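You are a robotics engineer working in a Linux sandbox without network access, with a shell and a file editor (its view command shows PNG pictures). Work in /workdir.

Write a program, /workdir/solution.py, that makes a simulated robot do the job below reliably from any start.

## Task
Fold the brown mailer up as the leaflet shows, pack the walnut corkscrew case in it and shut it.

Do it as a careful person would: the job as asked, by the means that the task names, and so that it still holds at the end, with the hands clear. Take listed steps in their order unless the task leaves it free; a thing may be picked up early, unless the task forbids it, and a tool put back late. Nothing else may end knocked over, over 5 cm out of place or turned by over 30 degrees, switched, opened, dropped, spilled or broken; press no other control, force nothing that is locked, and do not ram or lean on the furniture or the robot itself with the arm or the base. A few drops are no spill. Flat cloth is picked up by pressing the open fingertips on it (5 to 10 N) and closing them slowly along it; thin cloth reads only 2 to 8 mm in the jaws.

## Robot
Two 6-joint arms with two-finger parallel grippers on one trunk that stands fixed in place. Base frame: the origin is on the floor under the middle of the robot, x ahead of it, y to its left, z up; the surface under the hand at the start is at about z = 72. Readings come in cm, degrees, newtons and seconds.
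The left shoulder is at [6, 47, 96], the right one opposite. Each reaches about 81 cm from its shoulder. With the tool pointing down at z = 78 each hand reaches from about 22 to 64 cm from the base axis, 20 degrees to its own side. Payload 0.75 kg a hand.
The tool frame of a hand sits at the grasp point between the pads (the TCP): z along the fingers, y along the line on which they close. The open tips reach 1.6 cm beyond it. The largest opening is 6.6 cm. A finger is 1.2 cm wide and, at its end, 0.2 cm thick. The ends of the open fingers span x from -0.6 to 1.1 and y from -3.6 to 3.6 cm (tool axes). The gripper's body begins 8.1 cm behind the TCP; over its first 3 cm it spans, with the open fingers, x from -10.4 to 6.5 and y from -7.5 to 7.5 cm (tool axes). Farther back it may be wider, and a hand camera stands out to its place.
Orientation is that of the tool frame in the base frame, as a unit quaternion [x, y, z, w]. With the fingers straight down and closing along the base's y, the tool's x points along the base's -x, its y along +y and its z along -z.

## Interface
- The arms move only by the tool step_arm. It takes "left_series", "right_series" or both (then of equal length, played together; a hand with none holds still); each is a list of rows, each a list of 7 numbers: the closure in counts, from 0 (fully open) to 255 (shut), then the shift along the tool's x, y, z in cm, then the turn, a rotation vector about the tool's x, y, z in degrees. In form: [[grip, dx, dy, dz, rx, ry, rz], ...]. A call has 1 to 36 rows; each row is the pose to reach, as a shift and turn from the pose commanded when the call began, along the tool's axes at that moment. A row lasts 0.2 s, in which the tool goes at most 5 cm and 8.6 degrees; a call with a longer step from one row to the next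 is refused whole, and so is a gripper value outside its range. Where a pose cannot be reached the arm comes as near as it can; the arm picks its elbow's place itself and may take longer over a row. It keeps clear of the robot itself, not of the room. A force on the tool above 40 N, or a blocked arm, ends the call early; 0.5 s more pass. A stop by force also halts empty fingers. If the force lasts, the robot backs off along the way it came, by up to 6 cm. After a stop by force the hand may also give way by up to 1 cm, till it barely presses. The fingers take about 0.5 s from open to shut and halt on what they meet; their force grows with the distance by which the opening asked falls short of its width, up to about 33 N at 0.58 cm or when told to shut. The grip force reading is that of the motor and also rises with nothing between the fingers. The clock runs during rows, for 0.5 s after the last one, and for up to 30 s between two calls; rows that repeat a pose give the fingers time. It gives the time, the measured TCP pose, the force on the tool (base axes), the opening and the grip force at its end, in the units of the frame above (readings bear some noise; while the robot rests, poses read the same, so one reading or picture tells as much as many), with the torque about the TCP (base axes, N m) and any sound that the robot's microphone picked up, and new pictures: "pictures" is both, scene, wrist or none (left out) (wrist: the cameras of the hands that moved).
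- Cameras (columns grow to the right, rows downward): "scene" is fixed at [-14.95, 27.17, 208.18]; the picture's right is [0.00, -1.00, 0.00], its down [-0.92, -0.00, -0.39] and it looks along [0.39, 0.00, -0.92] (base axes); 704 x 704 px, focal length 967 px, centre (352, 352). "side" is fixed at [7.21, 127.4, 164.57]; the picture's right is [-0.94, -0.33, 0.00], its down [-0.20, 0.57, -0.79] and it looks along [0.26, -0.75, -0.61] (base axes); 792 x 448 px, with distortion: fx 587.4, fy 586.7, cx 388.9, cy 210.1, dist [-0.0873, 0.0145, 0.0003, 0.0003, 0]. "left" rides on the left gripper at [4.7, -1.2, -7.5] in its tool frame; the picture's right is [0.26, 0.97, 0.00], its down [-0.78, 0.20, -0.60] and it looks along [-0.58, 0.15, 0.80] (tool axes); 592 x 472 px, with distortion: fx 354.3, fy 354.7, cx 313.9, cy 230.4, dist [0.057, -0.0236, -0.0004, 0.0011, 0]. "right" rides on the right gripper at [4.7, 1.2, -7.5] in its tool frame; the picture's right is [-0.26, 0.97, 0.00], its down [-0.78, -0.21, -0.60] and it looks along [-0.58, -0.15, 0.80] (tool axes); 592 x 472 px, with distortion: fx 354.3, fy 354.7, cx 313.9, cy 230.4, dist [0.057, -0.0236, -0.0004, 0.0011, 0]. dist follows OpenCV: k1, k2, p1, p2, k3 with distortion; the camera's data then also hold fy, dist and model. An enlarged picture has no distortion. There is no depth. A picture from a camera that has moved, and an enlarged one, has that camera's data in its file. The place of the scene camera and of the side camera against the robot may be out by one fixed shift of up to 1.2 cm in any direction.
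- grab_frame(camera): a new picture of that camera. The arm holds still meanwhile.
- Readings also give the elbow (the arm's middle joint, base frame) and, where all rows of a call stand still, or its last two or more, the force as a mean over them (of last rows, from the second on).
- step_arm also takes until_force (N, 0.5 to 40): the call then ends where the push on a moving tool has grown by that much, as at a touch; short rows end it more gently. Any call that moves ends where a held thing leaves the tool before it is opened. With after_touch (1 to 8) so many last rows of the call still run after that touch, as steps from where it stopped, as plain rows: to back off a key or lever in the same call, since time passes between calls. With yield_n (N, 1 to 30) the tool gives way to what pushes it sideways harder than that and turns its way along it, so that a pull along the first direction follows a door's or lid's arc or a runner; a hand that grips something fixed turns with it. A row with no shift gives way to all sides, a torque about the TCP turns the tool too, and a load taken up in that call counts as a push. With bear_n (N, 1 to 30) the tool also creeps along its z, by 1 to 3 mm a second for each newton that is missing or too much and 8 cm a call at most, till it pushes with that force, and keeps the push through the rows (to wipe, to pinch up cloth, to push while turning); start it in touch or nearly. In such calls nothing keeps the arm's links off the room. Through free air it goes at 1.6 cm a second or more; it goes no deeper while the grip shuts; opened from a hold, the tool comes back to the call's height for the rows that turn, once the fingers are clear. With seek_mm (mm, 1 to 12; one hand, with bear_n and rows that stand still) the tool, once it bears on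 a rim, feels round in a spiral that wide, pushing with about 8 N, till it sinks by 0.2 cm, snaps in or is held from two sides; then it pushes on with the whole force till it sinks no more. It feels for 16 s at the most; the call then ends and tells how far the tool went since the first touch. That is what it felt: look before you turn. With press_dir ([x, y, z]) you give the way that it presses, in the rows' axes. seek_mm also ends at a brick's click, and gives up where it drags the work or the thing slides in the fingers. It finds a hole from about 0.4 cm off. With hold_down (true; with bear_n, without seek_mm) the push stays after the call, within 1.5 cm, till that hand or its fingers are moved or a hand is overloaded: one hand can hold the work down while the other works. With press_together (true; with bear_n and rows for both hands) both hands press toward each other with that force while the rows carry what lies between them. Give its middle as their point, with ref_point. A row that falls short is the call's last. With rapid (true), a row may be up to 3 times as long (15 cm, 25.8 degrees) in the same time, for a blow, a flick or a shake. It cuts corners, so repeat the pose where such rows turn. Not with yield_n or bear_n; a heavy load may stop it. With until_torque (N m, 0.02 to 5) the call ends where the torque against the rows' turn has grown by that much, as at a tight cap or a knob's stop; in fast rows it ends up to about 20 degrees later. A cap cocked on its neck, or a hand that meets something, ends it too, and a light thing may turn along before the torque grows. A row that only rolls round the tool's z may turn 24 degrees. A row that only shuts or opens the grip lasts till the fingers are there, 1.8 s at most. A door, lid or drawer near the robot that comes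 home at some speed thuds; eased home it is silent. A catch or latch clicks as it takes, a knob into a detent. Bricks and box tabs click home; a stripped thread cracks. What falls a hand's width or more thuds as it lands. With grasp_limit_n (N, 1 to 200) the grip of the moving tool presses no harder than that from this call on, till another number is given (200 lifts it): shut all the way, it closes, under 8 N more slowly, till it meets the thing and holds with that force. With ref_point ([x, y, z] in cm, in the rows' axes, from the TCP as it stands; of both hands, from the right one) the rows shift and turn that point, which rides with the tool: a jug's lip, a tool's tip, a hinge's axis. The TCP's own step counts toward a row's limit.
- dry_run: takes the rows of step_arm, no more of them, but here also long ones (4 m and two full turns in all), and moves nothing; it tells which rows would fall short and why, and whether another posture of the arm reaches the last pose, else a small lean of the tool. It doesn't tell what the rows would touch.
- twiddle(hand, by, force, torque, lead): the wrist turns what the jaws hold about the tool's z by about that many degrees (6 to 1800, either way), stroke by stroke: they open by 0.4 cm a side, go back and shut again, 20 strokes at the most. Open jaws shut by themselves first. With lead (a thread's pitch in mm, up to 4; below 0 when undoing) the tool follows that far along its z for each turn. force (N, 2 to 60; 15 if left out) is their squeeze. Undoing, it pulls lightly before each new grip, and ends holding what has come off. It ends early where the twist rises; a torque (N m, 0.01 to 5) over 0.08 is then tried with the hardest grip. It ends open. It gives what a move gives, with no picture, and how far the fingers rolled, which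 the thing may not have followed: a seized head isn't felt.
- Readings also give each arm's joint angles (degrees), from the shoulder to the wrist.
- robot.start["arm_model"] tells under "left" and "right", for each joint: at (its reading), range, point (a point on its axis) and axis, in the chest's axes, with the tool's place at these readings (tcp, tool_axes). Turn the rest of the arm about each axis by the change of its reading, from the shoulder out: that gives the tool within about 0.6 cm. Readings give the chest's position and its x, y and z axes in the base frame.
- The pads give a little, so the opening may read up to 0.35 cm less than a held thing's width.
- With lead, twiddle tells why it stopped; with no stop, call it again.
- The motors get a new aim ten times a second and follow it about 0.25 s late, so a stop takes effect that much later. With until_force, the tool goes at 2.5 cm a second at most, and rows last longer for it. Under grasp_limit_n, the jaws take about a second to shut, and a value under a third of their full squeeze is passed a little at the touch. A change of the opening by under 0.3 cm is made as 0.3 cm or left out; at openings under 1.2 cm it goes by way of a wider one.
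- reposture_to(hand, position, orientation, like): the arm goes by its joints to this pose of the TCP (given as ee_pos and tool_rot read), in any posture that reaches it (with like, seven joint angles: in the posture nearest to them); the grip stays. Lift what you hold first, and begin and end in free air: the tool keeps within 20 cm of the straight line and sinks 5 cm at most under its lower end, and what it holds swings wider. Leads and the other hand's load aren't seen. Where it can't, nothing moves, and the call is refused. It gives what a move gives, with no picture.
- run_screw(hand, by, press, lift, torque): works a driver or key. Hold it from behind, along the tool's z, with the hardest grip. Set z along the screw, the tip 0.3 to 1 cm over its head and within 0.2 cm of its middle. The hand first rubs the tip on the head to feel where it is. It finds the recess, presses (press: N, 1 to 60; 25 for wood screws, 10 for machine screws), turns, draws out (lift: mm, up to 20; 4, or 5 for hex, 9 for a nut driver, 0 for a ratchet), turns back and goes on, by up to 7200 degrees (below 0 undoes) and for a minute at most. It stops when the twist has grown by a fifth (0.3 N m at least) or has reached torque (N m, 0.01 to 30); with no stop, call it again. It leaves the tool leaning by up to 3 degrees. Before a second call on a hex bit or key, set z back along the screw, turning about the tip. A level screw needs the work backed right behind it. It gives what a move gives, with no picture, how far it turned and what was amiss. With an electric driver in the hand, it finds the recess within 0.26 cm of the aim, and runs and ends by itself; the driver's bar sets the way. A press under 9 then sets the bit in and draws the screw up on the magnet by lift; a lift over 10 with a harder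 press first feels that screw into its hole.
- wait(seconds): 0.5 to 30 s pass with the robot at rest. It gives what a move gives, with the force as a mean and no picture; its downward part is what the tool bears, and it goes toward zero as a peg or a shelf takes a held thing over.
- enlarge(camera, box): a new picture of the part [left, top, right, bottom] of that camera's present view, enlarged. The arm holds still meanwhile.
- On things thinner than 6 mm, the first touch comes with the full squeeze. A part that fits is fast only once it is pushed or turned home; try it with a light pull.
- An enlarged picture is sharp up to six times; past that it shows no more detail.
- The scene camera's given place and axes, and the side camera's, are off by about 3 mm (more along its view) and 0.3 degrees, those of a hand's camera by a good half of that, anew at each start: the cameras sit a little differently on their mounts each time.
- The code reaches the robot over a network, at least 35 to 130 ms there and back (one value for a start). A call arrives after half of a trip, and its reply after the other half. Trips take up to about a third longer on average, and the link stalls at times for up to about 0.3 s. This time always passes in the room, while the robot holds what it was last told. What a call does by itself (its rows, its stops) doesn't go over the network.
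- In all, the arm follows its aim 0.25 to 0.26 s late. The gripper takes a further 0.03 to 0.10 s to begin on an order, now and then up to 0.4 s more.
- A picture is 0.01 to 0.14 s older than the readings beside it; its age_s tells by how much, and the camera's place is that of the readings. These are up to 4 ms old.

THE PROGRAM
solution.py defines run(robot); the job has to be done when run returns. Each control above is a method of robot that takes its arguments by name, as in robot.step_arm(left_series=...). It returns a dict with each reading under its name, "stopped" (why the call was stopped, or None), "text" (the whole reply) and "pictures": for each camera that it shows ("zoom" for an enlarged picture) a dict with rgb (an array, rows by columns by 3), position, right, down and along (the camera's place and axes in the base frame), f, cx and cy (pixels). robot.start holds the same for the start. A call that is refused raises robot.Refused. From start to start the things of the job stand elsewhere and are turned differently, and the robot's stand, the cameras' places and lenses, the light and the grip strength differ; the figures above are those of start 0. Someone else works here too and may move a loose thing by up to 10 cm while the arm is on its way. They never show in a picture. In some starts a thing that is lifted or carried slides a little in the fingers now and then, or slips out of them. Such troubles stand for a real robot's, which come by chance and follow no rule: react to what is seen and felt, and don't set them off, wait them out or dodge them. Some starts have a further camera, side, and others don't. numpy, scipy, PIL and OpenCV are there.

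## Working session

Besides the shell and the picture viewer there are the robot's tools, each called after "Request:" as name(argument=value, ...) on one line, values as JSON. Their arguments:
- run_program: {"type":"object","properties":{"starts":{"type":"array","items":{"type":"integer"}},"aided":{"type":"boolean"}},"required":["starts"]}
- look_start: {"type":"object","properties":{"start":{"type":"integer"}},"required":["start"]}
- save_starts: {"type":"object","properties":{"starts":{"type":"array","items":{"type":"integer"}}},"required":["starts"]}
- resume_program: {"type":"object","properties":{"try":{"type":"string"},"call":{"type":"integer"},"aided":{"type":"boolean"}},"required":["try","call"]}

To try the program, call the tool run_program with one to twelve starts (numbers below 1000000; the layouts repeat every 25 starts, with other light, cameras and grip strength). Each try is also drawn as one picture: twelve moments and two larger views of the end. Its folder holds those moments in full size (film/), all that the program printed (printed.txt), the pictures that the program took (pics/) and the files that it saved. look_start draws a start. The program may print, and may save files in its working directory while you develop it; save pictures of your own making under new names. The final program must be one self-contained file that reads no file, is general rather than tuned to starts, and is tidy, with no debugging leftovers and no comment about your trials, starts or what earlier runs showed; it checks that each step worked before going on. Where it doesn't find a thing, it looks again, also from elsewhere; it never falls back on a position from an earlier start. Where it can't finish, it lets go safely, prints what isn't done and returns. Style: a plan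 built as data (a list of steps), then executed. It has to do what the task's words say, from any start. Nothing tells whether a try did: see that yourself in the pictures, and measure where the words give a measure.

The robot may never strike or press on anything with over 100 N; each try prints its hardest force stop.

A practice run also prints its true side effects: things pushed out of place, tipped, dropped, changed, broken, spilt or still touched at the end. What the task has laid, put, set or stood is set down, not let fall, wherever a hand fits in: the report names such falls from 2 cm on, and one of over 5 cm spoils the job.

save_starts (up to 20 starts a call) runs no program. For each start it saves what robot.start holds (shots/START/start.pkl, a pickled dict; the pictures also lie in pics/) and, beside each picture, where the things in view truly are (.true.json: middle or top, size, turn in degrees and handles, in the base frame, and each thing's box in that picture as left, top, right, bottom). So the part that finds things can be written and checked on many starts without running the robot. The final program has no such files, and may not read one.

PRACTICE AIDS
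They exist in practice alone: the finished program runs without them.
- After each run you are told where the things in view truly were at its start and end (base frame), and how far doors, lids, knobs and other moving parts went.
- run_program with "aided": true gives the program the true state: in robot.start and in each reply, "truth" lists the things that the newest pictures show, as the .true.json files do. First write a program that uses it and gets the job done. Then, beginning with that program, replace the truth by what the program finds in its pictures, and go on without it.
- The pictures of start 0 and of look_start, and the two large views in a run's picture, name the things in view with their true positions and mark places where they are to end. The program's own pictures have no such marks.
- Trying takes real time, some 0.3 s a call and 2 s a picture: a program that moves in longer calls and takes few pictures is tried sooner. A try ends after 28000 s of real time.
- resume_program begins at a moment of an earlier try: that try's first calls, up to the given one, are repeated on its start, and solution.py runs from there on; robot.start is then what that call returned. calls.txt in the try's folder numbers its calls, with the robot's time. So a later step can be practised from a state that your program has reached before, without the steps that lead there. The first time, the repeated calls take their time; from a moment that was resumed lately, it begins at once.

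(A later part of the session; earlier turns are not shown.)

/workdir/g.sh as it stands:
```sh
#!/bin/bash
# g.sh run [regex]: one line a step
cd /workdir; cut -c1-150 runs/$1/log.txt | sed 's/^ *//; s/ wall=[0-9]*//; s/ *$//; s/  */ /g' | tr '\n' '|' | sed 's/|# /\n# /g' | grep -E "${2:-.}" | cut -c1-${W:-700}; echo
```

```bash
cd /workdir; W=2000 ./g.sh 086_start104 'roll in the left'; cat src/e_eyes.py; cat src/d_track.py; cat src/c_model.py
```

```text
# roll in the left inner wall t=808 call=336|gripped R(-0.2 0.0 0.1) g0.2 F18 B=89 F=90 rbe=89 rfe=89 ri=97 ro=89 rt=82 @38.9,1.8 -85 t2|t106 L(-0.1 0.0 -0.1) g4.2 F13 H(-0.1 -0.0 0.1)F17 B=89 F=89 li=8 lo=91 lt=98 rbe=89 rfe=89 ri=97 ro=90 rt=82 @38.8,1.7 -85 t1|TXT stopped in row 5 (left hand): the held thing left the tool; the commanded pose is now the measured one|t160 L(-0.3 0.5 0.2) g2.3 F3 H(-0.0 -0.0 0.1)F10 B=89 F=89 li=57 lo=91 lt=99 rbe=89 rfe=89 ri=97 ro=89 rt=82 @38.9,1.7 -85|clamp L(-0.1 0.8 0.8) g2.2 F18 H(0.1 0.1 0.1)F12 B=89 F=89 lbe=92 lfe=92 li=63 lo=91 lt=94 rbe=89 rfe=89 ri=97 ro=89 rt=82 @39.1,1.5 -86|rock L(-0.6 0.9 0.7) g1.3 F7 H(0.2 0.1 0.1)F11 B=89 F=89 lbe=89 lfe=89 li=98 lo=89 lt=74 rbe=89 rfe=89 ri=97 ro=89 rt=82 @39.1,1.4 -87|rock L(-0.2 0.9 0.8) g0.9 F16 H(0.3 0.2 0.1)F9 B=89 F=89 lbe=90 lfe=90 li=109 lo=90 lt=71 rbe=89 rfe=89 ri=97 ro=89 rt=82 @39.2,1.3 -87|rock L(0.1 0.7 0.8) g1.2 F17 H(0.3 0.1 0.1)F9 B=89 F=89 lbe=90 lfe=90 li=110 lo=90 lt=66 rbe=89 rfe=89 ri=97 ro=89 rt=82 @39.1,1.3 -86 t1|TXT heard: click|rock L(-0.1 0.8 0.7) g1.0 F21 H(0.4 0.2 0.1)F11 B=89 F=89 lbe=90 lfe=90 li=100 lo=90 lt=80 rbe=89 rfe=89 ri=97 ro=89 rt=82 @39.1,1.2 -86|off H(0.4 0.2 0.1)F11 F=90 lbe=89 lfe=89 li=99 lo=90 lt=80 rbe=89 rfe=89 ri=97 ro=90 rt=82 @39.1,1.2 -86|=> lbe=90 lfe=90 li=100 lo=81 lt=84 @39.2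,1.4 -85 lo!90 POSE![ 0.81 -0.03 -0.13]

# ---------------------------------------------------------------- looking and calibrating

class Eyes:
    """Finds things with the scene camera and calibrates the arms against the flat blank."""

    def __init__(self, rig):
        self.rig, self.robot = rig, rig.robot
        self.camera = View(rig.robot.start["pictures"]["scene"]).pose       # corrected once the blank is measured
        self.sights = {h: [] for h in HANDS}

    def grab(self, camera="scene"):
        view = View(self.robot.grab_frame(camera=camera)["pictures"][camera])
        arm = self.rig.arms.get(camera)
        view.pose = arm.true() @ inv(arm.read) @ view.pose @ nudge(arm.mount) if arm else self.camera
        return view

    def zoom(self, full, points, camera="scene"):
        """An enlarged picture of the part of a view that holds these points."""
        uv = full.project(points)
        middle, half = (uv.max(0) + uv.min(0)) / 2, (uv.max(0) - uv.min(0)).max() / 2 + 16
        half = min(max(half, full.size.min() / 12), full.size.min() / 2)
        middle = np.clip(middle, half, full.size - half)
        box = [int(v) for v in (*(middle - half), *(middle + half))]
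        view = View(self.robot.enlarge(camera=camera, box=box)["pictures"]["zoom"])
        view.pose = full.pose
        return view

    def find_blank(self, full, first):
        """Pose of the flat blank; the first time, its size tells how far off the camera truly is."""
        rough, match = search_blank(full)
        if match < 0.5:
            raise Failed("the flat mailer is not in sight")
        view = self.zoom(full, apply(rough, np.c_[OUTLINE, np.zeros(len(OUTLINE))]))

        def placed(x):
            return rough @ pose((x[0], x[1], 0), rot_z(x[2]))

        def camera(x):
            return pose(x[3] * view.pose[:3, 2]) @ view.pose if first else view.pose

        fit = fit_outline(view, lambda x: inv(placed(x)) @ camera(x), np.array([2, 2, 5, 1.0]), (20, 8, 4, 2))
        if fit is None:
            raise Failed("the mailer's outline is not clear")
        self.camera = full.pose = camera(fit[0])
        return placed(fit[0])

    def find_mailer(self, full, box, guesses, creases):
        """The evidence, and the pose and angles of the mailer by it; of the guesses at its angles the first is the likeliest."""
        wide = Evidence(full, box[:3, 3])
        starts = [(wide.search(box, angles), angles) for angles in guesses]
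        starts += [(box, angles) for B, angles in starts if np.any(np.array(apart(B, box)) > (0.5, 2))]
        points = np.vstack([apply(B, card_points(angles)) for B, angles in starts])
        close = Evidence(self.zoom(full, points), box[:3, 3], wide.table)
        state = max((close.read(*start, guesses[0], creases) for start in starts), key=lambda state: close.merit(*state, guesses[0]))
        if not close.shows_mailer(*state):
            raise Failed("the mailer is not in sight as it should be")
        return close, *state

    def confirm(self, hand, scene, box, guesses, creases):
        """Look at the mailer from a hand as well; gives the pose and angles that explain both views best."""
        def fitted(view, angles):
            return view.refine(box, angles, [], (0.8, 0.5, 0.3, 0.15))

        full = self.grab(hand)
        points = np.vstack([apply(box, card_points(angles)) for angles in guesses])
        beside = Evidence(self.zoom(full, points, hand), box[:3, 3], tone_round(full, box[:3, 3]))
        readings = guesses[1:] + [beside.read(box, angles, guesses[0], creases)[1] for angles in guesses]
        return fitted(scene, max(readings, key=lambda angles: sum(view.merit(*fitted(view, angles), guesses[0]) for view in (scene, beside))))

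    def from_hand(self, hand, near):
        """What a hand's camera shows round a place."""
        return Evidence(self.grab(hand), near)

    def sight(self, hand, blank):
        """Take a picture of the blank from the hand and add it to the arm's calibration."""
        arm = self.rig.arms[hand]
        view = View(self.robot.grab_frame(camera=hand)["pictures"][hand])
        mount = inv(arm.read) @ view.pose
        guess = inv(blank) @ arm.true() @ mount @ nudge(arm.mount)
        if len(self.sights[hand]) < 2:
            guess = self.line_up(view, guess)
        fit = fit_outline(view, lambda x: guess @ nudge(x), np.array([1, 1, 1, 3, 3, 3.0]), (30, 15, 7, 3, 2))
        if fit is None or len(fit[1][0]) < 60:
            return False
        points, uv, across = fit[1]
        self.sights[hand].append((view, arm.q, arm.read, mount, apply(blank, points), uv, across))
        self.calibrate(hand)
        return True

    @staticmethod
    def line_up(view, camera):
        """Turn a badly known camera till the blank's outline lies between board and table."""
        points, normals = BLANK_EDGE[0][:-14:3], BLANK_EDGE[1][:-14:3]
        tone = view.warm - table_tone(view.warm[::4, ::4], view.light[::4, ::4])
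        score = ((tone > BROWN) * 1.0 - (tone < 0.1)) * (view.light > 0.45 * np.percentile(view.light, 80))

        def match(C):
            inner, outer = view.project(points - 0.6 * normals, C), view.project(points + 0.6 * normals, C)
            seen = view.inside(inner) & view.inside(outer)
            return (view.at(score, inner[seen]) - view.at(score, outer[seen])).sum()

        steps = np.arange(-9, 9.1, 1.5)
        return max((camera @ pose(R=rot([a, b, c])) for a in steps for b in steps for c in (-5, -2.5, 0, 2.5, 5)), key=match)

    def calibrate(self, hand):
        arm = self.rig.arms[hand]
        spread = np.array([1, 1, 1, 3, 3, 3, 1, 1, 0.6, 0.15, 0.15, 0.15, 0.2, 0.2, 0.2])

        def misfit(x):
            arm.offset, arm.shift, arm.mount = x[:6], x[6:9], x[9:15]
            out = [x[:15] / spread, x[15:] / np.tile([0.04, 0.04, 0.04, 0.12, 0.12, 0.12], len(self.sights[hand]))]
            for own, (view, q, read, mount, points, uv, across) in zip(x[15:].reshape(-1, 6), self.sights[hand]):
                camera = arm.true_at(q, read) @ mount @ nudge(arm.mount) @ nudge(own)
                out.append(((view.project(points, camera) - uv) * across).sum(1) / 1.5)
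            return np.concatenate(out)

        start = np.r_[arm.offset, arm.shift, arm.mount, np.zeros(6 * len(self.sights[hand]))]
        fit = least_squares(misfit, start, max_nfev=8)
        misfit(fit.x)


def survey_poses(arm, blank):
    """Poses from which the hand's camera sees the blank, with the wrist turned various ways."""
    middle = apply(blank, [0, 4, 0])
    ray = middle - arm.shoulder
    heading = degrees(atan2(ray[1], ray[0]))
    poses = []
    for back, height, lean, roll in ((12, 21, 0, 0), (8, 16, 10, 55), (7, 12, 25, 0), (8, 16, 10, -55), (6, 19, -12, 0)):
        R = aim(heading, lean, roll)
        for nearer in range(0, 24, 3):
            T = pose(middle + back * unit(R[:, 0] * [1, 1, 0]) - nearer * unit(ray * [1, 1, 0]) + [0, 0, height], R)
            T[0, 3] = max(T[0, 3], 25)
            if arm.solve(pose(2 * unit(ray)) @ T) is not None:
                poses.append(T)
                break
    return poses


def parked(hand, ahead=0):
    """Where a hand waits, out of the scene camera's way."""
    return pose((29 + ahead, -SIDE[hand] * (33 + ahead / 4), TABLE + 32 + ahead / 4), aim(SIDE[hand] * (31 - ahead), 0))


def vantage(hand, box):
    """Pose from which a hand's camera sees the mailer from the side, between the open fingers."""
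    place = parked(hand)[:3, 3]
    return pose(place, aim(degrees(atan2(box[1, 3] - place[1], box[0, 3] - place[0])) + 8 * SIDE[hand], 8))


# ---------------------------------------------------------------- following the mailer as it is folded

NAMES = list(PANELS)
CREASES = NAMES[1:]      # each is named after the panel that it carries
FOLDS = {"front": (0, 110, 2.5), "back": (0, 105, 1.5), "lid": (-12, 93, 1.5), "tuck": (-8, 120, 3), "ear": (-52, 125, 3),
         "outer": (0, 92, 2), "top": (0, 104, 3), "inner": (0, 110, 3), "wing": (-8, 125, 3)}     # least, most, step of a search


def fold_range(crease):
    return FOLDS[crease.split()[-1]][:2]


def lineage(name):
    """The creases between a panel and the base."""
    return [] if name == "base" else [name] + lineage(PANELS[name][0])


def list_rims(step=0.55):
    """Points along both edges of each panel's rim: panel, crease that it lies on or 0, place, direction and outward."""
    hinges = [(k, NAMES.index(parent), np.array(point), np.array(axis), np.dot(outline, axis))
              for k, (parent, point, axis, outline) in enumerate(PANELS.values()) if parent]
    rims = []
    for k, panel in enumerate(PANELS.values()):
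        corners = np.array(panel[3], float)
        turn = np.sign(cv2.contourArea(np.float32(corners), True))
        for a, b in zip(corners, np.roll(corners, -1, 0)):
            n = round(np.linalg.norm(b - a) / step)
            for s in np.arange(0.5, n) / max(n, 1):
                p, t = a + s * (b - a), unit(b - a)
                crease = [child for child, parent, point, axis, span in hinges if k in (child, parent)
                          and abs((p - point) @ (axis[1], -axis[0])) < 0.15 and span.min() < p @ axis < span.max()]
                rims += [(k, sum(crease[:1]), *p, z, *t, 0, turn * t[1], -turn * t[0], np.sign(z - 0.1)) for z in (0, CARD)]
    rims = np.array(rims)
    return rims[:, 0].astype(int), rims[:, 1].astype(int), rims[:, 2:5], rims[:, 5:8], rims[:, 8:]


def panel_chart():
    """For each panel, a chart of the flat blank in millimetres that is set where the panel lies."""
    chart = np.zeros((len(PANELS), 400, 400), np.uint8)
    for layer, panel in zip(chart, PANELS.values()):
        cv2.fillPoly(layer, [np.int32(np.round(10 * (np.array(panel[3]) + (20, 12))))], 1)
        cv2.erode(layer, np.ones((3, 3), np.uint8), layer)
    return chart.astype(bool)


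RIM_PANEL, RIM_CREASE, *RIM_LINES = list_rims()
CHART = panel_chart()
CARRIES = np.array([[crease in lineage(name) for crease in NAMES] for name in NAMES])
HINGES = np.array([[(*point, CARD / 2), (*axis, 0)] for _, point, axis, _ in PANELS.values()])
FACES = [np.array([[(x, y, z) for x, y in panel[3]] for z in (0, CARD)]) for panel in PANELS.values()]
BAND = 2.5      # half the length of the red band round the case
CASE_EDGES = np.array([[(*(half[1] * out + s * along)[:2], z), along, out] for z in (0, CASE[2])
                       for turn, half in zip((0, 90, 180, 270), ((6.25, 2.4), (2.4, 6.25)) * 2)
                       for along, out in [rot_z(turn).T[:2]] for s in np.arange(0.4 - half[0], half[0] - 0.3, 0.5)])


def placed_panels(box, angles):
    poses = panel_poses(angles)
    return box @ np.array([poses[name] for name in NAMES])


def unhidden(poses, eye, points):
    """Which points no panel hides from the eye."""
    back = np.linalg.inv(poses)
    eyes = (back[:, :3, :3] @ eye + back[:, :3, 3])[:, :, None]
    local = back[:, :3, :3] @ points.T + back[:, :3, 3:]
    clear = np.ones(len(points), bool)
    for z in (0, CARD):
        share = (z - local[:, 2]) / (eyes[:, 2] - local[:, 2] + 1e-9)
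        panel, k = np.nonzero((share > 5e-4) & (share < 0.4))
        hit = local[panel, :2, k] + share[panel, k, None] * (eyes[panel, :2, 0] - local[panel, :2, k])
        column, row = np.clip(10 * (hit + (20, 12)) + 0.5, 0, 399).astype(int).T
        clear[k[CHART[panel, row, column]]] = False
    return clear


class Evidence:
    """What a picture tells of brown things on the table: where they lie and where edges run."""

    def __init__(self, view, near, table=None):
        self.view, self.scale = view, view.f[0] / np.linalg.norm(near - view.pose[:3, 3])     # pixels a centimetre
        self.table = tone_round(view, near) if table is None else table
        self.tone = view.warm - self.table
        brown = np.clip((self.tone - BROWN) / 0.1, -1, 1).astype(np.float32)
        self.small = cv2.resize(brown, None, fx=0.5, fy=0.5, interpolation=cv2.INTER_AREA)
        layers = np.log(view.light + 8), cv2.GaussianBlur(brown, (0, 0), 1)
        self.slopes = np.dstack([cv2.Sobel(a, cv2.CV_32F, dx, 1 - dx, scale=1 / 8) for a in layers for dx in (1, 0)])

    def lines(self, points, along, outward):
        """Pixels of points on edges, the edges' outward normals in the picture and their foreshortening."""
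        uv, ahead, beside = self.view.project(np.stack([points, points + 0.01 * along, points + 0.01 * outward]))
        across = (ahead - uv)[:, ::-1] * [1, -1]
        length = np.linalg.norm(across, axis=1) + 1e-9
        across *= (np.where(((beside - uv) * across).sum(1) < 0, -1, 1) / length)[:, None]
        return uv, across, self.view.inside(uv) * length * 100 / self.scale

    def support(self, uv, across, offsets):
        """How much the picture looks like an edge at offsets, in centimetres, from each point."""
        at = np.float32(uv[:, None] + self.scale * offsets[:, None] * across[:, None])
        slopes = cv2.remap(self.slopes, at, None, cv2.INTER_LINEAR).reshape(*at.shape[:2], 2, 2)
        shade, tone = np.einsum("nkcd,nd->cnk", slopes, across)
        return shade ** 2 / (shade ** 2 + 0.03 ** 2) + np.clip(-3 * tone, 0, 1.5)

    def follow(self, points, along, outward, weight, motions, spread, reach):
        """Change of a model's parameters that lays its edges on those of the picture."""
        uv, across, length = self.lines(points, along, outward)
        moved = self.view.project(points[:, None] + 0.01 * motions) - uv[:, None]
        slope = np.einsum("nkd,nd->nk", moved, across) * 100 / self.scale
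        offsets = np.arange(-3 * reach, 3.01 * reach, max(reach / 5, 0.8 / self.scale))
        support, change = self.support(uv, across, offsets) ** 2, np.zeros(len(spread))
        for width in np.linspace(reach, reach / 2.5, 8):
            pull = support * np.exp(-0.5 * ((offsets - (slope @ change)[:, None]) / width) ** 2)
            total = pull.sum(1) + 1e-9
            trust = weight * length * total / (total + 0.15 * 0.2 / np.ptp(offsets[:2])) / (0.25 + width) ** 2
            change = np.linalg.solve((slope.T * trust) @ slope + np.diag(spread ** -2.0), slope.T @ (trust * (pull @ offsets) / total))
        return change

    def cover(self, poses):
        """The mailer's silhouette at half the picture's size."""
        mask = np.zeros(self.small.shape, np.uint8)
        for T, faces in zip(poses, FACES):
            corners = self.view.project(apply(T, faces)).reshape(-1, 2)
            cv2.fillConvexPoly(mask, cv2.convexHull(np.int32(8 * corners - 4)), 1, shift=4)
        return mask

    def rims(self, poses, angles):
        """The edges in sight: their panels, places, directions, outward directions and weights."""
        R = poses[RIM_PANEL, :3, :3]
        points, along, outward = (np.einsum("nij,nj->ni", R, part) for part in RIM_LINES)
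        points = points + poses[RIM_PANEL, :3, 3]
        weight = 0.55 * np.clip(np.abs([90] + [angles[name] for name in CREASES]) / 30 - 0.5, 0, 1)[RIM_CREASE]
        use = np.flatnonzero(weight)
        use = use[unhidden(poses, self.view.pose[:3, 3], points[use])]
        return RIM_PANEL[use], points[use], along[use], outward[use], weight[use]

    def crowding(self, uv, across, length):
        """How many edges fall on the same line of the picture at each point."""
        a, b = cKDTree(uv).query_pairs(0.55 * self.scale, output_type="ndarray").T
        step, alike = (uv[b] - uv[a]) / self.scale, (across[a] * across[b]).sum(1) ** 8
        beside = np.abs((step * across[a]).sum(1))
        ahead = np.sqrt(np.maximum((step ** 2).sum(1) - beside ** 2, 0))
        shared = alike * np.exp(-0.5 * (beside / 0.14) ** 2) * np.maximum(1 - ahead / (0.275 * (length[a] + length[b]) + 1e-6), 0)
        return 1 + np.bincount(np.r_[a, b], np.tile(shared, 2), len(uv))

    def score(self, box, angles):
        """How well a state of the mailer explains the picture."""
        poses = placed_panels(box, angles)
        _, *lines, weight = self.rims(poses, angles)
        uv, across, length = self.lines(*lines)
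        edges = self.support(uv, across, np.array([-0.09, 0, 0.09])).mean(1)
        area = 4 * cv2.sumElems(self.small * self.cover(poses))[0] / self.scale ** 2
        return (weight * length / self.crowding(uv, across, length)) @ (edges - 0.3) + area

    def merit(self, box, angles, expected):
        return self.score(box, angles) - 4 * sum(min(abs(angles[name] - expected[name]) / 25, 1) for name in CREASES)

    def search(self, box, angles):
        """Rough pose of the mailer within a hand's width of a pose, by its silhouette."""
        def shifted(turn):
            B = box @ pose(R=rot_z(turn))
            mask = self.cover(placed_panels(B, angles))
            x, y, w, h = cv2.boundingRect(mask)
            shape = np.float32(np.pad(mask[y:y + h, x:x + w], 4))
            shape -= 0.5 * (cv2.dilate(shape, np.ones((9, 9))) - shape)
            match = cv2.matchTemplate(padded[y:y + h + 2 * far + 8, x:x + w + 2 * far + 8], shape, cv2.TM_CCORR)
            _, top, _, where = cv2.minMaxLoc(match)
            uv = self.view.project(B[:3, 3] + np.eye(3, 3, -1))
            shift = np.linalg.solve((uv[1:] - uv[0]).T, 2.0 * (np.array(where) - far))
            return 4 * top / self.scale ** 2 - 0.1 * abs(turn) - np.linalg.norm(shift), pose((*shift, 0)) @ B

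        far = int(7 * self.scale)
        padded = np.pad(self.small, far + 4)
        return max(map(shifted, range(-45, 46, 3)), key=lambda found: found[0])[1]

    def refine(self, box, angles, creases, reaches):
        """Fit the mailer's pose and some of its creases to the edges near them."""
        for reach in reaches:
            poses = placed_panels(box, angles)
            panels, points, *lines = self.rims(poses, angles)
            free = [NAMES.index(name) for name in creases]
            pivots, axes = np.einsum("kij,kcj->cki", poses[free, :3, :3], HINGES[free])
            folding = radians(1) * np.cross(axes, points[:, None] - pivots - poses[free, :3, 3]) * CARRIES[panels][:, free, None]
            change = self.follow(points, *lines, np.hstack([sliding(box, points), folding]), np.r_[1, 1, [3] * (1 + len(free))], reach)
            box = slid(box, change)
            angles = {**angles, **{name: np.clip(angles[name] + by, *fold_range(name)) for name, by in zip(creases, change[3:])}}
        return box, angles

    def scan(self, box, angles, crease, expected):
        """The two angles of a crease that explain the picture best."""
        tries = np.arange(*fold_range(crease), FOLDS[crease.split()[-1]][2])
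        merits = np.array([self.merit(box, {**angles, crease: a}, expected) for a in tries])
        best = tries[merits.argmax()]
        return best, tries[np.argmax(merits - 1e6 * (np.abs(tries - best) < 8))]

    def read(self, box, angles, expected, creases):
        """The state of the mailer, near a rough one, that explains the picture best."""
        def best(*states):
            return max(states, key=lambda state: self.merit(*state, expected))

        def polished(box, angles):
            return best((box, angles), self.refine(box, angles, creases, (0.25, 0.15)))

        box, _ = self.refine(box, angles, [], (0.8, 0.5, 0.3))
        state = best(polished(box, angles), self.refine(box, angles, creases, (0.8, 0.5, 0.3, 0.15)))
        for crease in creases:
            box, angles = state
            for a in self.scan(box, angles, crease, expected):
                tried = {**angles, crease: a}
                for child in creases:
                    if PANELS[child][0] == crease and abs(a - angles[crease]) > 3:
                        tried[child] = self.scan(box, tried, child, expected)[0]
                state = best(state, polished(box, tried))
        return state

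    def shows_mailer(self, box, angles):
        """Whether the picture is brown where the mailer would be."""
        covered = self.small[self.cover(placed_panels(box, angles)) > 0]
        return np.count_nonzero(covered > 0) > 0.8 * len(covered)

    def search_case(self):
        """Rough pose of the case, by its red band between two ends of wood."""
        scale = 2
        uv, corner = plan_view(self.view, TABLE + CASE[2], scale)
        tone = self.view.at(self.tone, uv) * self.view.inside(uv)
        red, brown = np.float32(tone > RED), np.float32(tone > BROWN)
        grid = np.stack(np.meshgrid(*[np.arange(-18, 19) / scale] * 2), -1)
        best = (-1, None)
        for yaw in range(0, 180, 5):
            x, y = np.abs(grid @ rot_z(yaw)[:2, :2]).transpose(2, 0, 1)
            band, top, ring = ((x < a) & (y < b) for a, b in ((BAND, 2.4), (6.25, 2.4), (8, 4.2)))
            band, ends, ring = (np.float32(part / part.sum()) for part in (band, top & ~band, ring & ~top))
            match = cv2.matchTemplate(red, 2 * band - ends - ring, cv2.TM_CCORR) + cv2.matchTemplate(brown, ends - ring, cv2.TM_CCORR)
            _, top, _, where = cv2.minMaxLoc(match)
            best = max(best, (top, flat(*(corner + (np.array(where) + 18) / scale), yaw)), key=lambda found: found[0])
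        return best[1]

    def fit_case(self, case):
        """Lay the case's edges on those of the picture; gives how well they match, and the pose."""
        for reach in (0.8, 0.5, 0.3, 0.2):
            points, along, outward = (CASE_EDGES @ case[:3, :3].T).transpose(1, 0, 2)
            points = points + case[:3, 3]
            weight = 0.5 * ((CASE_EDGES[:, 0, 2] > 0) | (((self.view.pose[:3, 3] - points) * outward).sum(1) > 0))
            case = slid(case, self.follow(points, along, outward, weight, sliding(case, points), np.array([2, 2, 10.0]), reach))
        uv, across, length = self.lines(points, along, outward)
        return (weight * length) @ self.support(uv, across, np.array([-0.1, 0, 0.1])).mean(1), case

    def shows_case(self, case, within):
        """Whether the red band lies where it would with the case at this pose."""
        spots = np.mgrid[-5:5.1:0.25, -5:5.1:0.25, CASE[2]:3].reshape(3, -1).T
        uv = self.view.project(apply(case, spots))
        red = spots[self.view.inside(uv) & (self.view.at(self.tone, uv) > RED), :2]
        return 11 < len(red) * 0.25 ** 2 < 40 and np.linalg.norm(red.mean(0) * (0.6, 1)) < within

    def find_case(self):
        """Pose of the case, or None where it is not in sight."""
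        rough = self.search_case()
        _, case = max((self.fit_case(rough @ pose(R=rot_z(turn))) for turn in (0, 90)), key=lambda found: found[0])
        return case if self.shows_case(case, 0.9) else None


def sliding(T, points):
    """How points of a thing on the table move with its x, its y and its turn."""
    spin = np.cross((0, 0, radians(1)), points - T[:3, 3])
    return np.stack(np.broadcast_arrays([1.0, 0, 0], [0, 1.0, 0], spin), 1)


def slid(T, change):
    return pose(T[:3, 3] + (*change[:2], 0), rot_z(change[2]) @ T[:3, :3])


# ---------------------------------------------------------------- the mailer
# Its frame: X to the right, Y towards the lid, z up from the table, the origin under the middle of the base.

CARD = 0.3      # thickness of the board
WALL = 4.8      # height of the walls over their creases
MIRROR_X, MIRROR_Y = np.diag([-1.0, 1, 1, 1]), np.diag([1.0, -1, 1, 1])


def both_halves(half):
    return half + [(-x, y) for x, y in half[::-1]]


def list_panels():
    """Each panel: its parent, a point and the direction of its crease, and its outline when flat."""
    ear = [(8.48, 5.48), (12.9, 5.48), (13.28, 5.87), (13.28, 8.2), (10.75, 9.65), (8.48, 9.78)]
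    panels = {
        "base": (None, (0, 0), (1, 0), both_halves([(8.84, -5.15), (8.84, 5.15)])),
        "front": ("base", (0, -5.15), (-1, 0),
                  both_halves([(0.3, -8.9), (0.9, -9.35), (1.07, -9.95), (8.6, -9.95), (8.6, -5.15)])),
        "back": ("base", (0, 5.15), (1, 0), both_halves([(8.6, 5.15), (8.6, 9.95)])),
        "lid": ("back", (0, 9.95), (1, 0), both_halves([(7.8, 9.95), (7.8, 19.9)])),
        "tuck": ("lid", (0, 19.9), (1, 0),
                 both_halves([(7.27, 19.9), (7.27, 22.1), (7.1, 22.95), (6.68, 23.56), (6.05, 24), (5.2, 24.15)]))}
    for hand, s in SIDE.items():
        for name, parent, x, outline in (
                ("front ear", "front", 8.48, [(x, -y) for x, y in ear[::-1]]),
                ("back ear", "back", 8.48, ear),
                ("outer", "base", 8.84, [(8.84, -5.33), (13.64, -5.33), (13.64, 5.33), (8.84, 5.33)]),
                ("top", hand + " outer", 13.64, [(13.64, -4.92), (14.31, -4.9), (14.31, 4.9), (13.64, 4.92)]),
                ("inner", hand + " top", 14.31, [(14.31, -4.9), (18.97, -4.62), (18.97, 4.62), (14.31, 4.9)]),
                ("wing", "lid", 7.7, [(7.7, 10.2), (8.4, 10.35), (9.2, 10.8), (10, 11.7), (10.8, 13), (11.63, 14.45),
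                                      (11.63, 17.9), (7.7, 19.33)])):
            panels[f"{hand} {name}"] = (parent, (s * x, 0), (0, -s), [(s * x, y) for x, y in outline[::s]])
    return panels


PANELS = list_panels()


def panel_poses(angles):
    """For each panel, the motion that takes it from the flat blank to its place at these fold angles."""
    poses = {None: np.eye(4)}
    for name, (parent, point, axis, _) in PANELS.items():
        R, p = rot(np.r_[axis, 0] * angles.get(name, 0.0)), np.r_[point, CARD / 2]
        poses[name] = poses[parent] @ pose(p - R @ p, R)
    return poses


def on_panel(name, angles, x, y, z=0.0):
    """Where a point of the flat blank lies at these fold angles."""
    return apply(panel_poses(angles)[name], (x, y, z))
```

```bash
cd /workdir; for r in runs/086_start*; do echo "== $r"; grep -E 'POSE!|![-0-9]|FAIL|TXT|END|CASE!' $r/log.txt | grep -v 'heard: click' | grep -v 'left the tool' | cut -c1-170 | sed 's/^ *//' | awk 'NR<=14'; done; cat dev/vall.py
```

```text
== runs/086_start104
TXT left hand out of reach, approached as far as the arm can: row 11 (row 11: the arm would meet the robot's body; short by 0.8 cm and 3.0 degrees)
FAIL <run_path>.Failed: a pose was out of reach
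TXT left hand out of reach, approached as far as the arm can: row 4 (row 4: the arm would meet the robot's body; short by 0.5 cm and 0.0 degrees)
TXT left hand out of reach, approached as far as the arm can: row 5 (row 5: the arm would meet the robot's body; short by 0.6 cm and 0.0 degrees)
=> lo=48 lt=36 @39.1,1.9 -85  POSE![ 0.86  0.08 -0.24]   
=> lbe=90 lfe=90 li=100 lo=81 lt=84 @39.2,1.4 -85 lo!90 POSE![ 0.81 -0.03 -0.13]   
=>  @38.5,2.1 -89 lo!90 POSE![ 0.74 -0.01  0.1 ]   
=> lid=-2 @38.5,1.9 -87 lo!90 POSE![ 0.8  -0.02  0.23] packed  
=>  @39.9,1.5 -90 lo!90 POSE![ 0.73  0.01 -0.13]   
=> rw=97 @39.5,1.7 -92 lo!90 POSE![ 0.83 -0.04 -0.25]   
=>  @37.9,0.2 -81 lo!90 POSE![ 0.7  -0.04 -0.11]   
=>  @39.8,1.7 -91 lo!90 POSE![ 0.75 -0.01  0.33]   
=>  @39.1,1.2 -89 lo!90 POSE![0.74 0.02 0.37]   
=>  @38.4,0.6 -87 lo!90 POSE![ 0.73  0.05 -0.09]   
== runs/086_start105
=>  @38.1,2.4 -88 rfe!89   
=> lo=61 lt=28 lid=3 @38.5,2.1 -88 rfe!89   
=> li=99 lo=90 lt=87 @38.6,2.0 -88 rfe!89   
FAIL <run_path>.Failed: the case is no longer where it was seen
=>  @38.6,2.0 -88 rfe!89  case@68.0,-16.5 -180 
=>  @38.6,2.0 -88 rfe!89  case@61.6,-18.2 2 
=> lid=-3 @38.5,1.7 -84 rfe!89 packed  
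=>  @40.3,1.4 -90 rfe!89   
=> rw=96 @40.0,1.7 -91 rfe!89   
=> lw=99 @39.8,1.5 -90 rfe!89   
=> lid=7 tuck=47 @40.7,1.4 -85 rfe!89   
=>  @40.5,1.5 -90 rfe!90   
=> lid=93 tuck=90 @40.5,1.5 -90 rfe!89   
=>  @40.5,1.5 -90 rfe!89   
== runs/086_start106
END Done: the case is in the mailer and the mailer is shut. wall=1931
== runs/086_start109
=> lbe=90 lfe=90 li=96 lo=90 lt=72 @37.8,2.2 -90 lt!82   
=> lid=-0 @38.0,2.2 -89 lt!82 packed  
=>  @39.5,1.7 -90 lt!82   
=> rw=98 @39.2,1.9 -92 lt!82   
=> lw=97 @38.9,1.7 -90 lt!82   
=> tuck=49 @39.6,1.6 -86 lt!82 (scene: tuck=65)   
=> lid=92 tuck=89 @39.3,0.8 -90 lt!82   
=> tuck=82 @39.3,0.8 -90 lt!82 (scene: tuck=89)   
END Done: the case is in the mailer and the mailer is shut. wall=1909
== runs/086_start110
=> B=95 lo=45 lt=36 lid=0 @39.3,2.2 -86  POSE![0.8  0.39 0.29]   
=>  @38.8,2.5 -90  POSE![0.66 0.29 0.36]   
=> li=96 lo=80 lt=81 @39.2,2.1 -90 lfe!90 lo!90 POSE![0.83 0.36 0.23]   
=>  @38.3,2.3 -88 lfe!89 lo!90 POSE![0.82 0.24 0.04]   
=> B=89 li=69 lo=89 lt=75 lid=8 @38.6,2.6 -88 lfe!89 li!97 (scene: B=95 lo=86 lt=42 lid=2)   
=> B=94 lt=96 lid=3 @38.9,2.3 -88 lt!82 lfe!89 li!97 POSE![-0.12  0.33  0.19]   
=> lid=-7 @39.1,2.1 -84 lt!82 li!97 rt!82 lfe!89 packed  
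=>  @40.4,1.6 -90 lt!82 lfe!89 li!97 rt!82   
=> rw=96 @40.1,1.7 -91 lt!82 lfe!89 li!97 rt!82   
=> lw=100 @39.8,1.6 -89 lt!82 lfe!89 li!97 rt!82   
=> lid=0 tuck=54 @40.4,1.6 -86 lt!82 li!97 rt!82 lfe!90   
=> lid=89 tuck=94 @40.6,1.6 -86 lt!82 lfe!89 li!97 rt!82 (scene: tuck=83)   
=> tuck=90 @40.7,1.8 -87 lt!82 lfe!89 li!97 rt!82 (scene: lid=87 tuck=83)   
END Done: the case is in the mailer and the mailer is shut. wall=2039
== runs/086_start112
FAIL <run_path>.Failed: the jaws did not close on the case
END Done: the case is in the mailer and the mailer is shut. wall=1860
== runs/086_start114
FAIL <run_path>.Failed: the case is no longer where it was seen
END Done: the case is in the mailer and the mailer is shut. wall=1800
== runs/086_start115
TXT stopped in row 8 (right hand): the force on the tool passed its limit at 40 N (the readings are from after the stop); the commanded pose is now the measured one
FAIL <run_path>.Failed: stopped in row 8 (right hand): the force on the tool passed its limit at 40 N (the readings are from after the stop); the commanded pose is now
=> lo=47 lt=46 @38.0,1.9 -86 lt!37   
END Done: the case is in the mailer and the mailer is shut. wall=1941
== runs/086_start117
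=> LOOK FAILED the mailer is not in sight as it should be
=> lbe=90 lfe=90 li=96 lo=89 lt=63 @38.2,2.1 -88 lt!81   
=> lid=-1 @38.2,1.7 -83 lt!81 packed  
=>  @39.8,1.6 -89 lt!81   
=> rw=98 @39.4,1.8 -91 lt!81   
=> lw=96 @39.3,1.6 -90 lt!81   
=> lid=5 tuck=52 @40.2,1.5 -86 lt!81   
=> lid=93 tuck=82 @40.1,1.5 -86 lt!81   
=>  @40.0,1.4 -86 lt!81   
END Done: the case is in the mailer and the mailer is shut. wall=1866
== runs/086_start119
TXT stopped in row 9 (right hand): the force on the tool passed its limit at 40 N (the readings are from after the stop); the commanded pose is now the measured one
FAIL <run_path>.Failed: stopped in row 9 (right hand): the force on the tool passed its limit at 40 N (the readings are from after the stop); the commanded pose is now
END Done: the case is in the mailer and the mailer is shut. wall=1897
== runs/086_start122
TXT stopped in row 9 (right hand): the force on the tool passed its limit at 40 N (the readings are from after the stop); the commanded pose is now the measured one
FAIL <run_path>.Failed: stopped in row 9 (right hand): the force on the tool passed its limit at 40 N (the readings are from after the stop); the commanded pose is now
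END Done: the case is in the mailer and the mailer is shut. wall=1905
== runs/086_start123
TXT stopped in row 9 (right hand): the force on the tool passed its limit at 40 N (the readings are from after the stop); the commanded pose is now the measured one
FAIL <run_path>.Failed: stopped in row 9 (right hand): the force on the tool passed its limit at 40 N (the readings are from after the stop); the commanded pose is now
TXT left hand out of reach, approached as far as the arm can: row 11 (row 11: the arm would meet the robot's body; short by 0.3 cm and 1.0 degrees)
FAIL <run_path>.Failed: a pose was out of reach
TXT left hand out of reach, approached as far as the arm can: row 6 (row 6: the arm would meet the robot's body; short by 1.0 cm and 0.0 degrees)
TXT left hand out of reach, approached as far as the arm can: row 12 (row 12: the arm would meet the robot's body; short by 0.5 cm and 1.0 degrees)
FAIL <run_path>.Failed: a pose was out of reach
TXT left hand out of reach, approached as far as the arm can: row 5 (row 5: the arm would meet the robot's body; short by 0.6 cm and 0.0 degrees)
TXT left hand out of reach, approached as far as the arm can: row 13 (row 13: the arm would meet the robot's body; short by 0.6 cm and 2.0 degrees)
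FAIL <run_path>.Failed: a pose was out of reach
TXT left hand out of reach, approached as far as the arm can: row 4 (row 4: the arm would meet the robot's body; short by 0.5 cm and 0.0 degrees)
TXT left hand out of reach, approached as far as the arm can: row 4 (row 4: the arm would meet the robot's body; short by 0.3 cm and 0.0 degrees)
END Done: the case is in the mailer and the mailer is shut. wall=1983
exec(open('/workdir/dev/vdata.py').read())
SH={n:(''.join(w[0] for w in n.split()) if ' ' in n else {'front':'F','back':'B'}.get(n,n)) for n in NAMES}
if os.environ.get('PATCH'): exec(open(os.environ['PATCH']).read())
def job_for(d):
    j=Job.__new__(Job); j.eyes=Eyes.__new__(Eyes); side={}
    for h,(a,b,T) in d.get('side',{}).items():
        side[h]=[View(unpack(a)),View(unpack(b))]
        for v in side[h]: v.pose=T
    V={'scene':(d['full'],d['zoom']),**side}
    j.eyes.grab=lambda c='scene':V[c][0]; j.eyes.zoom=lambda f,p,c='scene':V[c][1]; j.travel=j.park=lambda *a:0
    j.doubts=lambda a,c:[h for h in side if os.environ.get('ALW') or Job.doubts(j,a,c)]; j.eyes.camera=d['camera']
    j.box,a,j.case=d['before']; j.angles=dict(a); j.seen=dict(d.get('seen',a)); j.edge=d['edge']; j.packed=True; j.inside=None
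    if 'lid' in d['step'] and j.locked('left') or 'wing' in d['step'] or 'tuck' in d['step']:
        if d['case'] is not None and d['box'] is not None: j.inside=inv(d['box'])@flat(*d['case'][0][:2],d['case'][1])
        else: j.inside=pose((0,.3,0))
    return j
def logged(f):
    run=os.path.dirname(f); k=sorted(glob.glob(run+'/look*.pkl')).index(f); last=''; prev=None
    for l in open(run+'/log.txt'):
        if l.startswith('#'): last=''
        elif '=>' in l:
            if k==0: break
            k-=1; last=''
        elif re.match(r' *(off|gripped) ',l): last=l
    return {n:float(v) for n in ('back','lid','tuck') for v in re.findall(' '+SH[n]+r'=(-?\d+)',last) if last.split()[0]=='off' or n=='back'}
def loaded(f):
    d=load(f)
    for n,v in logged(f).items():
        if n not in d['shown']: d['shown']=d['shown']+[n]; d['angles']={**d['angles'],n:v}
    if 'seen' not in d:
        F=sorted(glob.glob(os.path.dirname(f)+'/look*.pkl')); k=F.index(f)
        if k: d['seen']=dict(pickle.load(open(F[k-1],'rb'))['before'][1])
    return d
def one(f):
    d=loaded(f)
    if d['before'][0] is None or d['true'] is None or (max(d['before'][1].values())<5 and not d['creases']) or (d['tilt'] or 0)>5: return None
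    if np.any(np.array(apart(d['before'][0],d['true']))>(12,40)): return None
    j=job_for(d); t=time.time(); err=''
    try: j.observe(tuple(d['creases']))
    except Failed as e: err=str(e)
    E=inv(d['true'])@j.box
    live=set(d['creases'])|({'lid'} if d['before'][1]['back']>20 else set())|({'back'} if d['before'][1]['back']>20 and d['before'][1]['left outer']<80 else set())
    return dict(file=d['file'],step=d['step'],B=j.box,A=j.angles,err=err,e=(np.r_[E[:2,3],yaw_of(E)],{n:j.angles[n]-d['angles'][n] for n in d['shown'] if n in live}),t=time.time()-t,true=tang(d),hoped=d['before'][1])
def bad(r,thr): return ' '.join(f"{SH[n]}:{r['true'][n]:.0f}/{r['hoped'][n]:.0f}/{r['A'][n]:.0f}" for n,e in r['e'][1].items() if abs(e)>(thr if n!='tuck' else 2*thr))
def key(r): return r['file'][:3]+r['file'][9:].replace('/look',':')
def report(R,thr):
    print(len(R),'time',np.mean([r['t'] for r in R]).round(1))
    e=np.array([r['e'][0] for r in R]); print('pose med',np.median(e,0),'90%',np.percentile(np.abs(e),90,0),'max',np.abs(e).max(0))
    for n in NAMES[1:]:
        v=np.array([r['e'][1][n] for r in R if n in r['e'][1] and abs(r['true'][n])>3])
        if len(v): print(SH[n],len(v),np.median(v).round(1),np.percentile(np.abs(v),[90,100]).round(0).astype(int),end=' | ')
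    print('\n(true/hoped/read)')
    for r in R:
        b=bad(r,thr); off=np.any(np.abs(r['e'][0])>(.35,.35,1.8))
        if b or off or r['err']: print(key(r),r['step'][:22],b,r['e'][0] if off else '',r['err'][:20])
if __name__=='__main__':
    from multiprocessing import Pool
    cv2.setNumThreads(1)
    F=sum([sorted(glob.glob(f'/workdir/runs/{p}/look*.pkl')) for p in sys.argv[1].split(',')],[])
    with Pool(2) as p: R=[r for r in p.map(one,F,4) if r]
    pickle.dump(R,open('/workdir/v/R.pkl','wb')); report(R,float(sys.argv[2]))
```

```bash
cd /workdir; for s in 115 119 122 123; do echo == $s; W=1500 ./g.sh 086_start$s 'FAIL|TXT stopped in row . .right' | sed 's/the force on the tool passed its limit at 40 N[^|]*/40N/g; s/approached as far as the arm can//g'; done; W=900 ./g.sh 086_start112 'case'; W=900 ./g.sh 086_start117 'LOOK F'
```

```text
== 115
# raise the front wall t=159 call=120|held R(0.4 0.3 -0.0) g6.6 F17 @37.8,8.1 -88|lifted L(-0.2 0.1 0.1) g6.6 F11 H(0.7 -0.0 -0.1)F25 F=5 @37.8,8.0 -88|TXT stopped in row 8 (right hand): 40N|FAIL <run_path>.Failed: stopped in row 8 (right hand): 40N|=> @38.5,8.3 -89
# close the lid t=1027 call=460|held L(-0.4 -0.0 -0.4) g6.6 F21 B=91 F=90 @39.6,1.1 -86|at R(-0.0 0.0 0.0) g4.6 F6 H(-0.4 -0.0 -0.4)F20 B=91 F=90 @39.6,1.0 -86|pushed R(0.2 -0.0 -0.2) g4.6 F17 H(-0.5 -0.0 -0.4)F17 B=91 F=90 lid=17 tuck=90 @39.6,1.0 -86|pushed R(0.2 -0.0 -0.4) g4.4 F10 H(-0.5 -0.0 -0.4)F19 B=91 F=90 lid=26 tuck=106 @39.6,1.0 -86|TXT stopped in row 5 (right hand): the held thing left the tool; the commanded pose is now the measured one|pushed R(0.6 0.7 0.1) g3.1 F21 H(-0.5 -0.0 -0.4)F12 B=92 F=90 lid=20 tuck=114 @39.5,1.0 -87|pushed R(0.6 0.8 0.6) g3.1 F20 H(-0.5 -0.0 -0.4)F10 B=92 F=90 lid=23 tuck=112 @39.5,1.0 -87|entered R(0.1 0.4 0.7) g3.1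 F7 H(-0.5 -0.0 -0.4)F12 B=91 F=90 lid=71 tuck=118 @39.6,1.0 -86|pressed R(0.4 0.3 -0.1) g5.5 F13 H(-0.5 -0.0 -0.4)F11 F=89 lid=90 tuck=90 @39.6,1.0 -86|off H(-0.5 -0.1 -0.4)F11 B=91 F=89 lid=91 tuck=88 @39.6,1.0 -86|=> lid=93 tuck=82 @40.0,1.4 -86

== 119
# raise the front wall t=167 call=122|held R(0.3 0.3 0.0) g6.6 F20 @37.7,4.7 -88|lifted L(0.0 0.0 0.2) g6.6 F12 H(0.5 0.1 -0.0)F23 F=4 @37.6,4.6 -88|rolled L(-0.4 0.3 -0.5) g6.6 F19 H(0.7 0.2 0.0)F22 F=8 @37.9,4.5 -90|TXT stopped in row 9 (right hand): 40N|FAIL <run_path>.Failed: stopped in row 9 (right hand): 40N|=> F=18 @38.5,4.5 -91

== 122
# raise the front wall t=144 call=112|held R(0.2 0.2 -0.1) g6.6 F14 @38.3,4.4 -89|lifted L(-0.3 0.3 0.0) g6.6 F10 H(0.5 -0.1 -0.1)F19 F=4 @38.3,4.3 -90|rolled L(-0.6 0.5 -0.6) g6.6 F19 H(0.6 0.0 -0.1)F18 F=8 @38.6,4.3 -91|TXT stopped in row 9 (right hand): 40N|FAIL <run_path>.Failed: stopped in row 9 (right hand): 40N|=> F=8 @38.9,4.3 -93

== 123
# raise the front wall t=120 call=90|held R(0.3 0.1 -0.0) g6.6 F21 @37.7,4.5 -87|lifted L(-0.1 0.3 0.0) g6.6 F14 H(0.6 -0.3 -0.1)F18 F=4 @37.7,4.4 -88|rolled L(-0.5 0.5 -0.5) g6.6 F16 H(0.8 -0.3 -0.1)F17 F=8 @38.0,4.4 -89|TXT stopped in row 9 (right hand): 40N|FAIL <run_path>.Failed: stopped in row 9 (right hand): 40N|=> F=9 @38.5,4.4 -91
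# fold in the left back ear t=329 call=171|gripped R(-0.1 0.3 0.0) g0.2 F13 B=87 F=89 rbe=-14 @33.7,2.1 -83|TXT left hand out of reach, : row 11 (row 11: the arm would meet the robot's body; short by 0.3 cm and 1.0 degre|FAIL <run_path>.Failed: a pose was out of reach|TXT left hand out of reach, : row 6 (row 6: the arm would meet the robot's body; short by 1.0 cm and 0.0 degrees|=> lbe=47 @33.8,2.1 -84
# fold in the left back ear t=381 call=193|gripped R(0.0 0.2 0.0) g0.2 F12 B=86 F=88 rbe=-14 @33.8,2.1 -84|TXT left hand out of reach, : row 12 (row 12: the arm would meet the robot's body; short by 0.5 cm and 1.0 degre|FAIL <run_path>.Failed: a pose was out of reach|TXT left hand out of reach, : row 5 (row 5: the arm would meet the robot's body; short by 0.6 cm and 0.0 degrees|=> B=84 lbe=55 @33.6,1.9 -84
# fold in the left back ear t=424 call=211|gripped R(-0.0 0.3 0.1) g0.2 F11 B=84 F=89 rbe=-14 @33.7,1.8 -85|TXT left hand out of reach, : row 13 (row 13: the arm would meet the robot's body; short by 0.6 cm and 2.0 degre|FAIL <run_path>.Failed: a pose was out of reach|TXT left hand out of reach, : row 4 (row 4: the arm would meet the robot's body; short by 0.5 cm and 0.0 degrees|TXT left hand out of reach, : row 4 (row 4: the arm would meet the robot's body; short by 0.3 cm and 0.0 degrees|=> B=81 lbe=63 @34.1,0.2 -89
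# close the lid t=1135 call=501|held L(-0.3 0.1 -0.2) g6.6 F21 B=90 F=90 ri=97 @39.9,1.4 -90|at R(0.2 -0.2 -0.3) g4.6 F5 H(-0.3 0.1 -0.2)F20 B=90 F=90 rbe=89 @39.9,1.4 -90|pushed R(0.2 -0.0 -0.3) g4.6 F15 H(-0.4 0.1 -0.2)F24 B=91 F=90 lid=18 ri=97 tuck=91 @39.9,1.4 -90|pushed R(0.2 -0.0 -0.5) g4.1 F10 H(-0.4 0.1 -0.2)F23 B=91 F=90 lid=26 ri=97 tuck=107 @39.9,1.4 -90|pushed R(0.4 0.3 -0.1) g3.2 F18 H(-0.4 0.1 -0.2)F25 B=91 F=90 lid=23 ri=97 tuck=110 @39.9,1.4 -90|pushed R(0.4 0.5 0.2) g3.1 F17 H(-0.4 0.1 -0.2)F24 B=92 F=90 lid=25 ri=97 tuck=112 @39.9,1.4 -90|TXT stopped in row 4 (right hand): the held thing left the tool; the commanded pose is now the measured one|entered R(-0.4 0.5 0.8) g3.0 F7 H(-0.4 0.1 -0.2)F17 B=91 F=90 lid=72 tuck=121 @40.0,1.5 -90|pressed R(0.2 0.4 -0.2) g5.6 F12 H(-0.4 0.1 -0.2)F17 F=89 lid=91 ri=97 tuck=89 @40.0,1.5 -90|off H(-0.4 0.1 -0.3)F16 B=91 F=89 lid=91 ri=97 tuck=88 @40.0,1.4 -90|=> lid=93 tuck=82 @40.2,1.6 -90

=> @28.9,12.7 -50 case@44.7,-9.7 173
# move the case out of the way of the front wall t=39 call=36|band 24.875 [-0.09 -0.02]|took R(-0.1 0.0 0.1) g4.8 F8 @28.3,13.0 -50|set R(-0.2 0.0 -0.2) g6.6 F10 @28.3,13.0 -50|=> @28.9,12.7 -50
# pack the case t=816 call=363|band 25.5625 [-0.29 -0.26]|took R(0.3 0.2 -0.4) g0.0 F4 B=89 F=90 lid=7 rbe=89 rfe=89 ri=96 ro=89 @37.3,2.3 -88|FAIL <run_path>.Failed: the jaws did not close on the case|=> @37.9,2.2 -87 case@59.3,-14.3 2
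# pack the case t=831 call=375|band 25.3125 [-0.16 -0.22]|took R(-0.0 -0.0 -0.6) g4.8 F23 B=89 F=90 lid=7 rbe=89 rfe=89 ri=96 ro=89 @37.3,2.3 -88|above R(0.3 -0.3 -0.1) g4.8 F14 B=89 F=90 lid=7 rfe=89 ri=96 ro=89 @37.3,2.3 -88|in R(-0.1 0.4 0.5) g4.8 F16 B=89 F=89 rbe=89 rfe=89 ri=96 ro=89 @37.4,2.4 -87|down R(0.0 0.2 0.1) g4.8 F15 B=88 F=89 lid=-7 rbe=89 rfe=89 ri=96 ro=89 @37.3,2.3 -87|open R(0.1 0.3 0.1) g5.6 F3 B=88 F=88 lid=-10 rbe=89 rfe=89 ri=96 ro=89 @37.0,2.2 -87|off B=89 F=89 rfe=89 ri=96 ro=89 @37.2,2.0 -84|=> lid=0 @37.8,1.8 -84 packed
# press the lid home t=1096 call=486|pressed R(0.5 -0.2 -0.5) g0.0 F15 B=91 F=89 lid=92 rfe=89 ri=96 ro=89 tuck=88 @40.1,1.8 -90|off B=91 F=89 lid=92 rfe=89 ri=96 ro=89 tuck=88 @40.1,1.8 -90|off B=91 F=89 lid=92 rfe=89 ri=96 tuck=88 @40.1,1.8 -90|=> tuck=87 @40.5,1.6 -90|END Done: the case is in the mailer and the mailer is shut.|

# raise the front wall t=161 call=118|held R(0.2 -0.2 -0.0) g6.6 F17 @38.3,8.2 -86|lifted L(-0.1 0.2 0.1) g6.6 F12 H(0.5 -0.5 -0.1)F18 F=4 @38.3,8.1 -86|rolled L(-0.5 0.4 -0.5) g6.6 F18 H(0.6 -0.3 -0.0)F18 F=8 @38.5,8.2 -87|half L(0.4 0.6 0.3) g6.0 F11 H(0.7 -0.3 -0.1)F21 F=58 @38.6,8.1 -88|over L(0.7 0.3 0.6) g3.0 F17 H(0.6 -0.2 -0.1)F22 F=142 lfe=-14 rfe=-14 @38.6,8.2 -88|dwelt L(0.7 0.4 0.5) g3.0 F13 H(0.6 -0.2 -0.0)F20 F=144 lfe=-23 rfe=-23 @38.6,8.2 -88|off H(0.6 -0.2 -0.1)F22 F=86 lfe=-9 rfe=-9 @38.6,8.2 -88|=> LOOK FAILED the mailer is not in sight as it should be|=> F=85 lfe=-10 rfe=-10 @38.9,8.3 -87
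```

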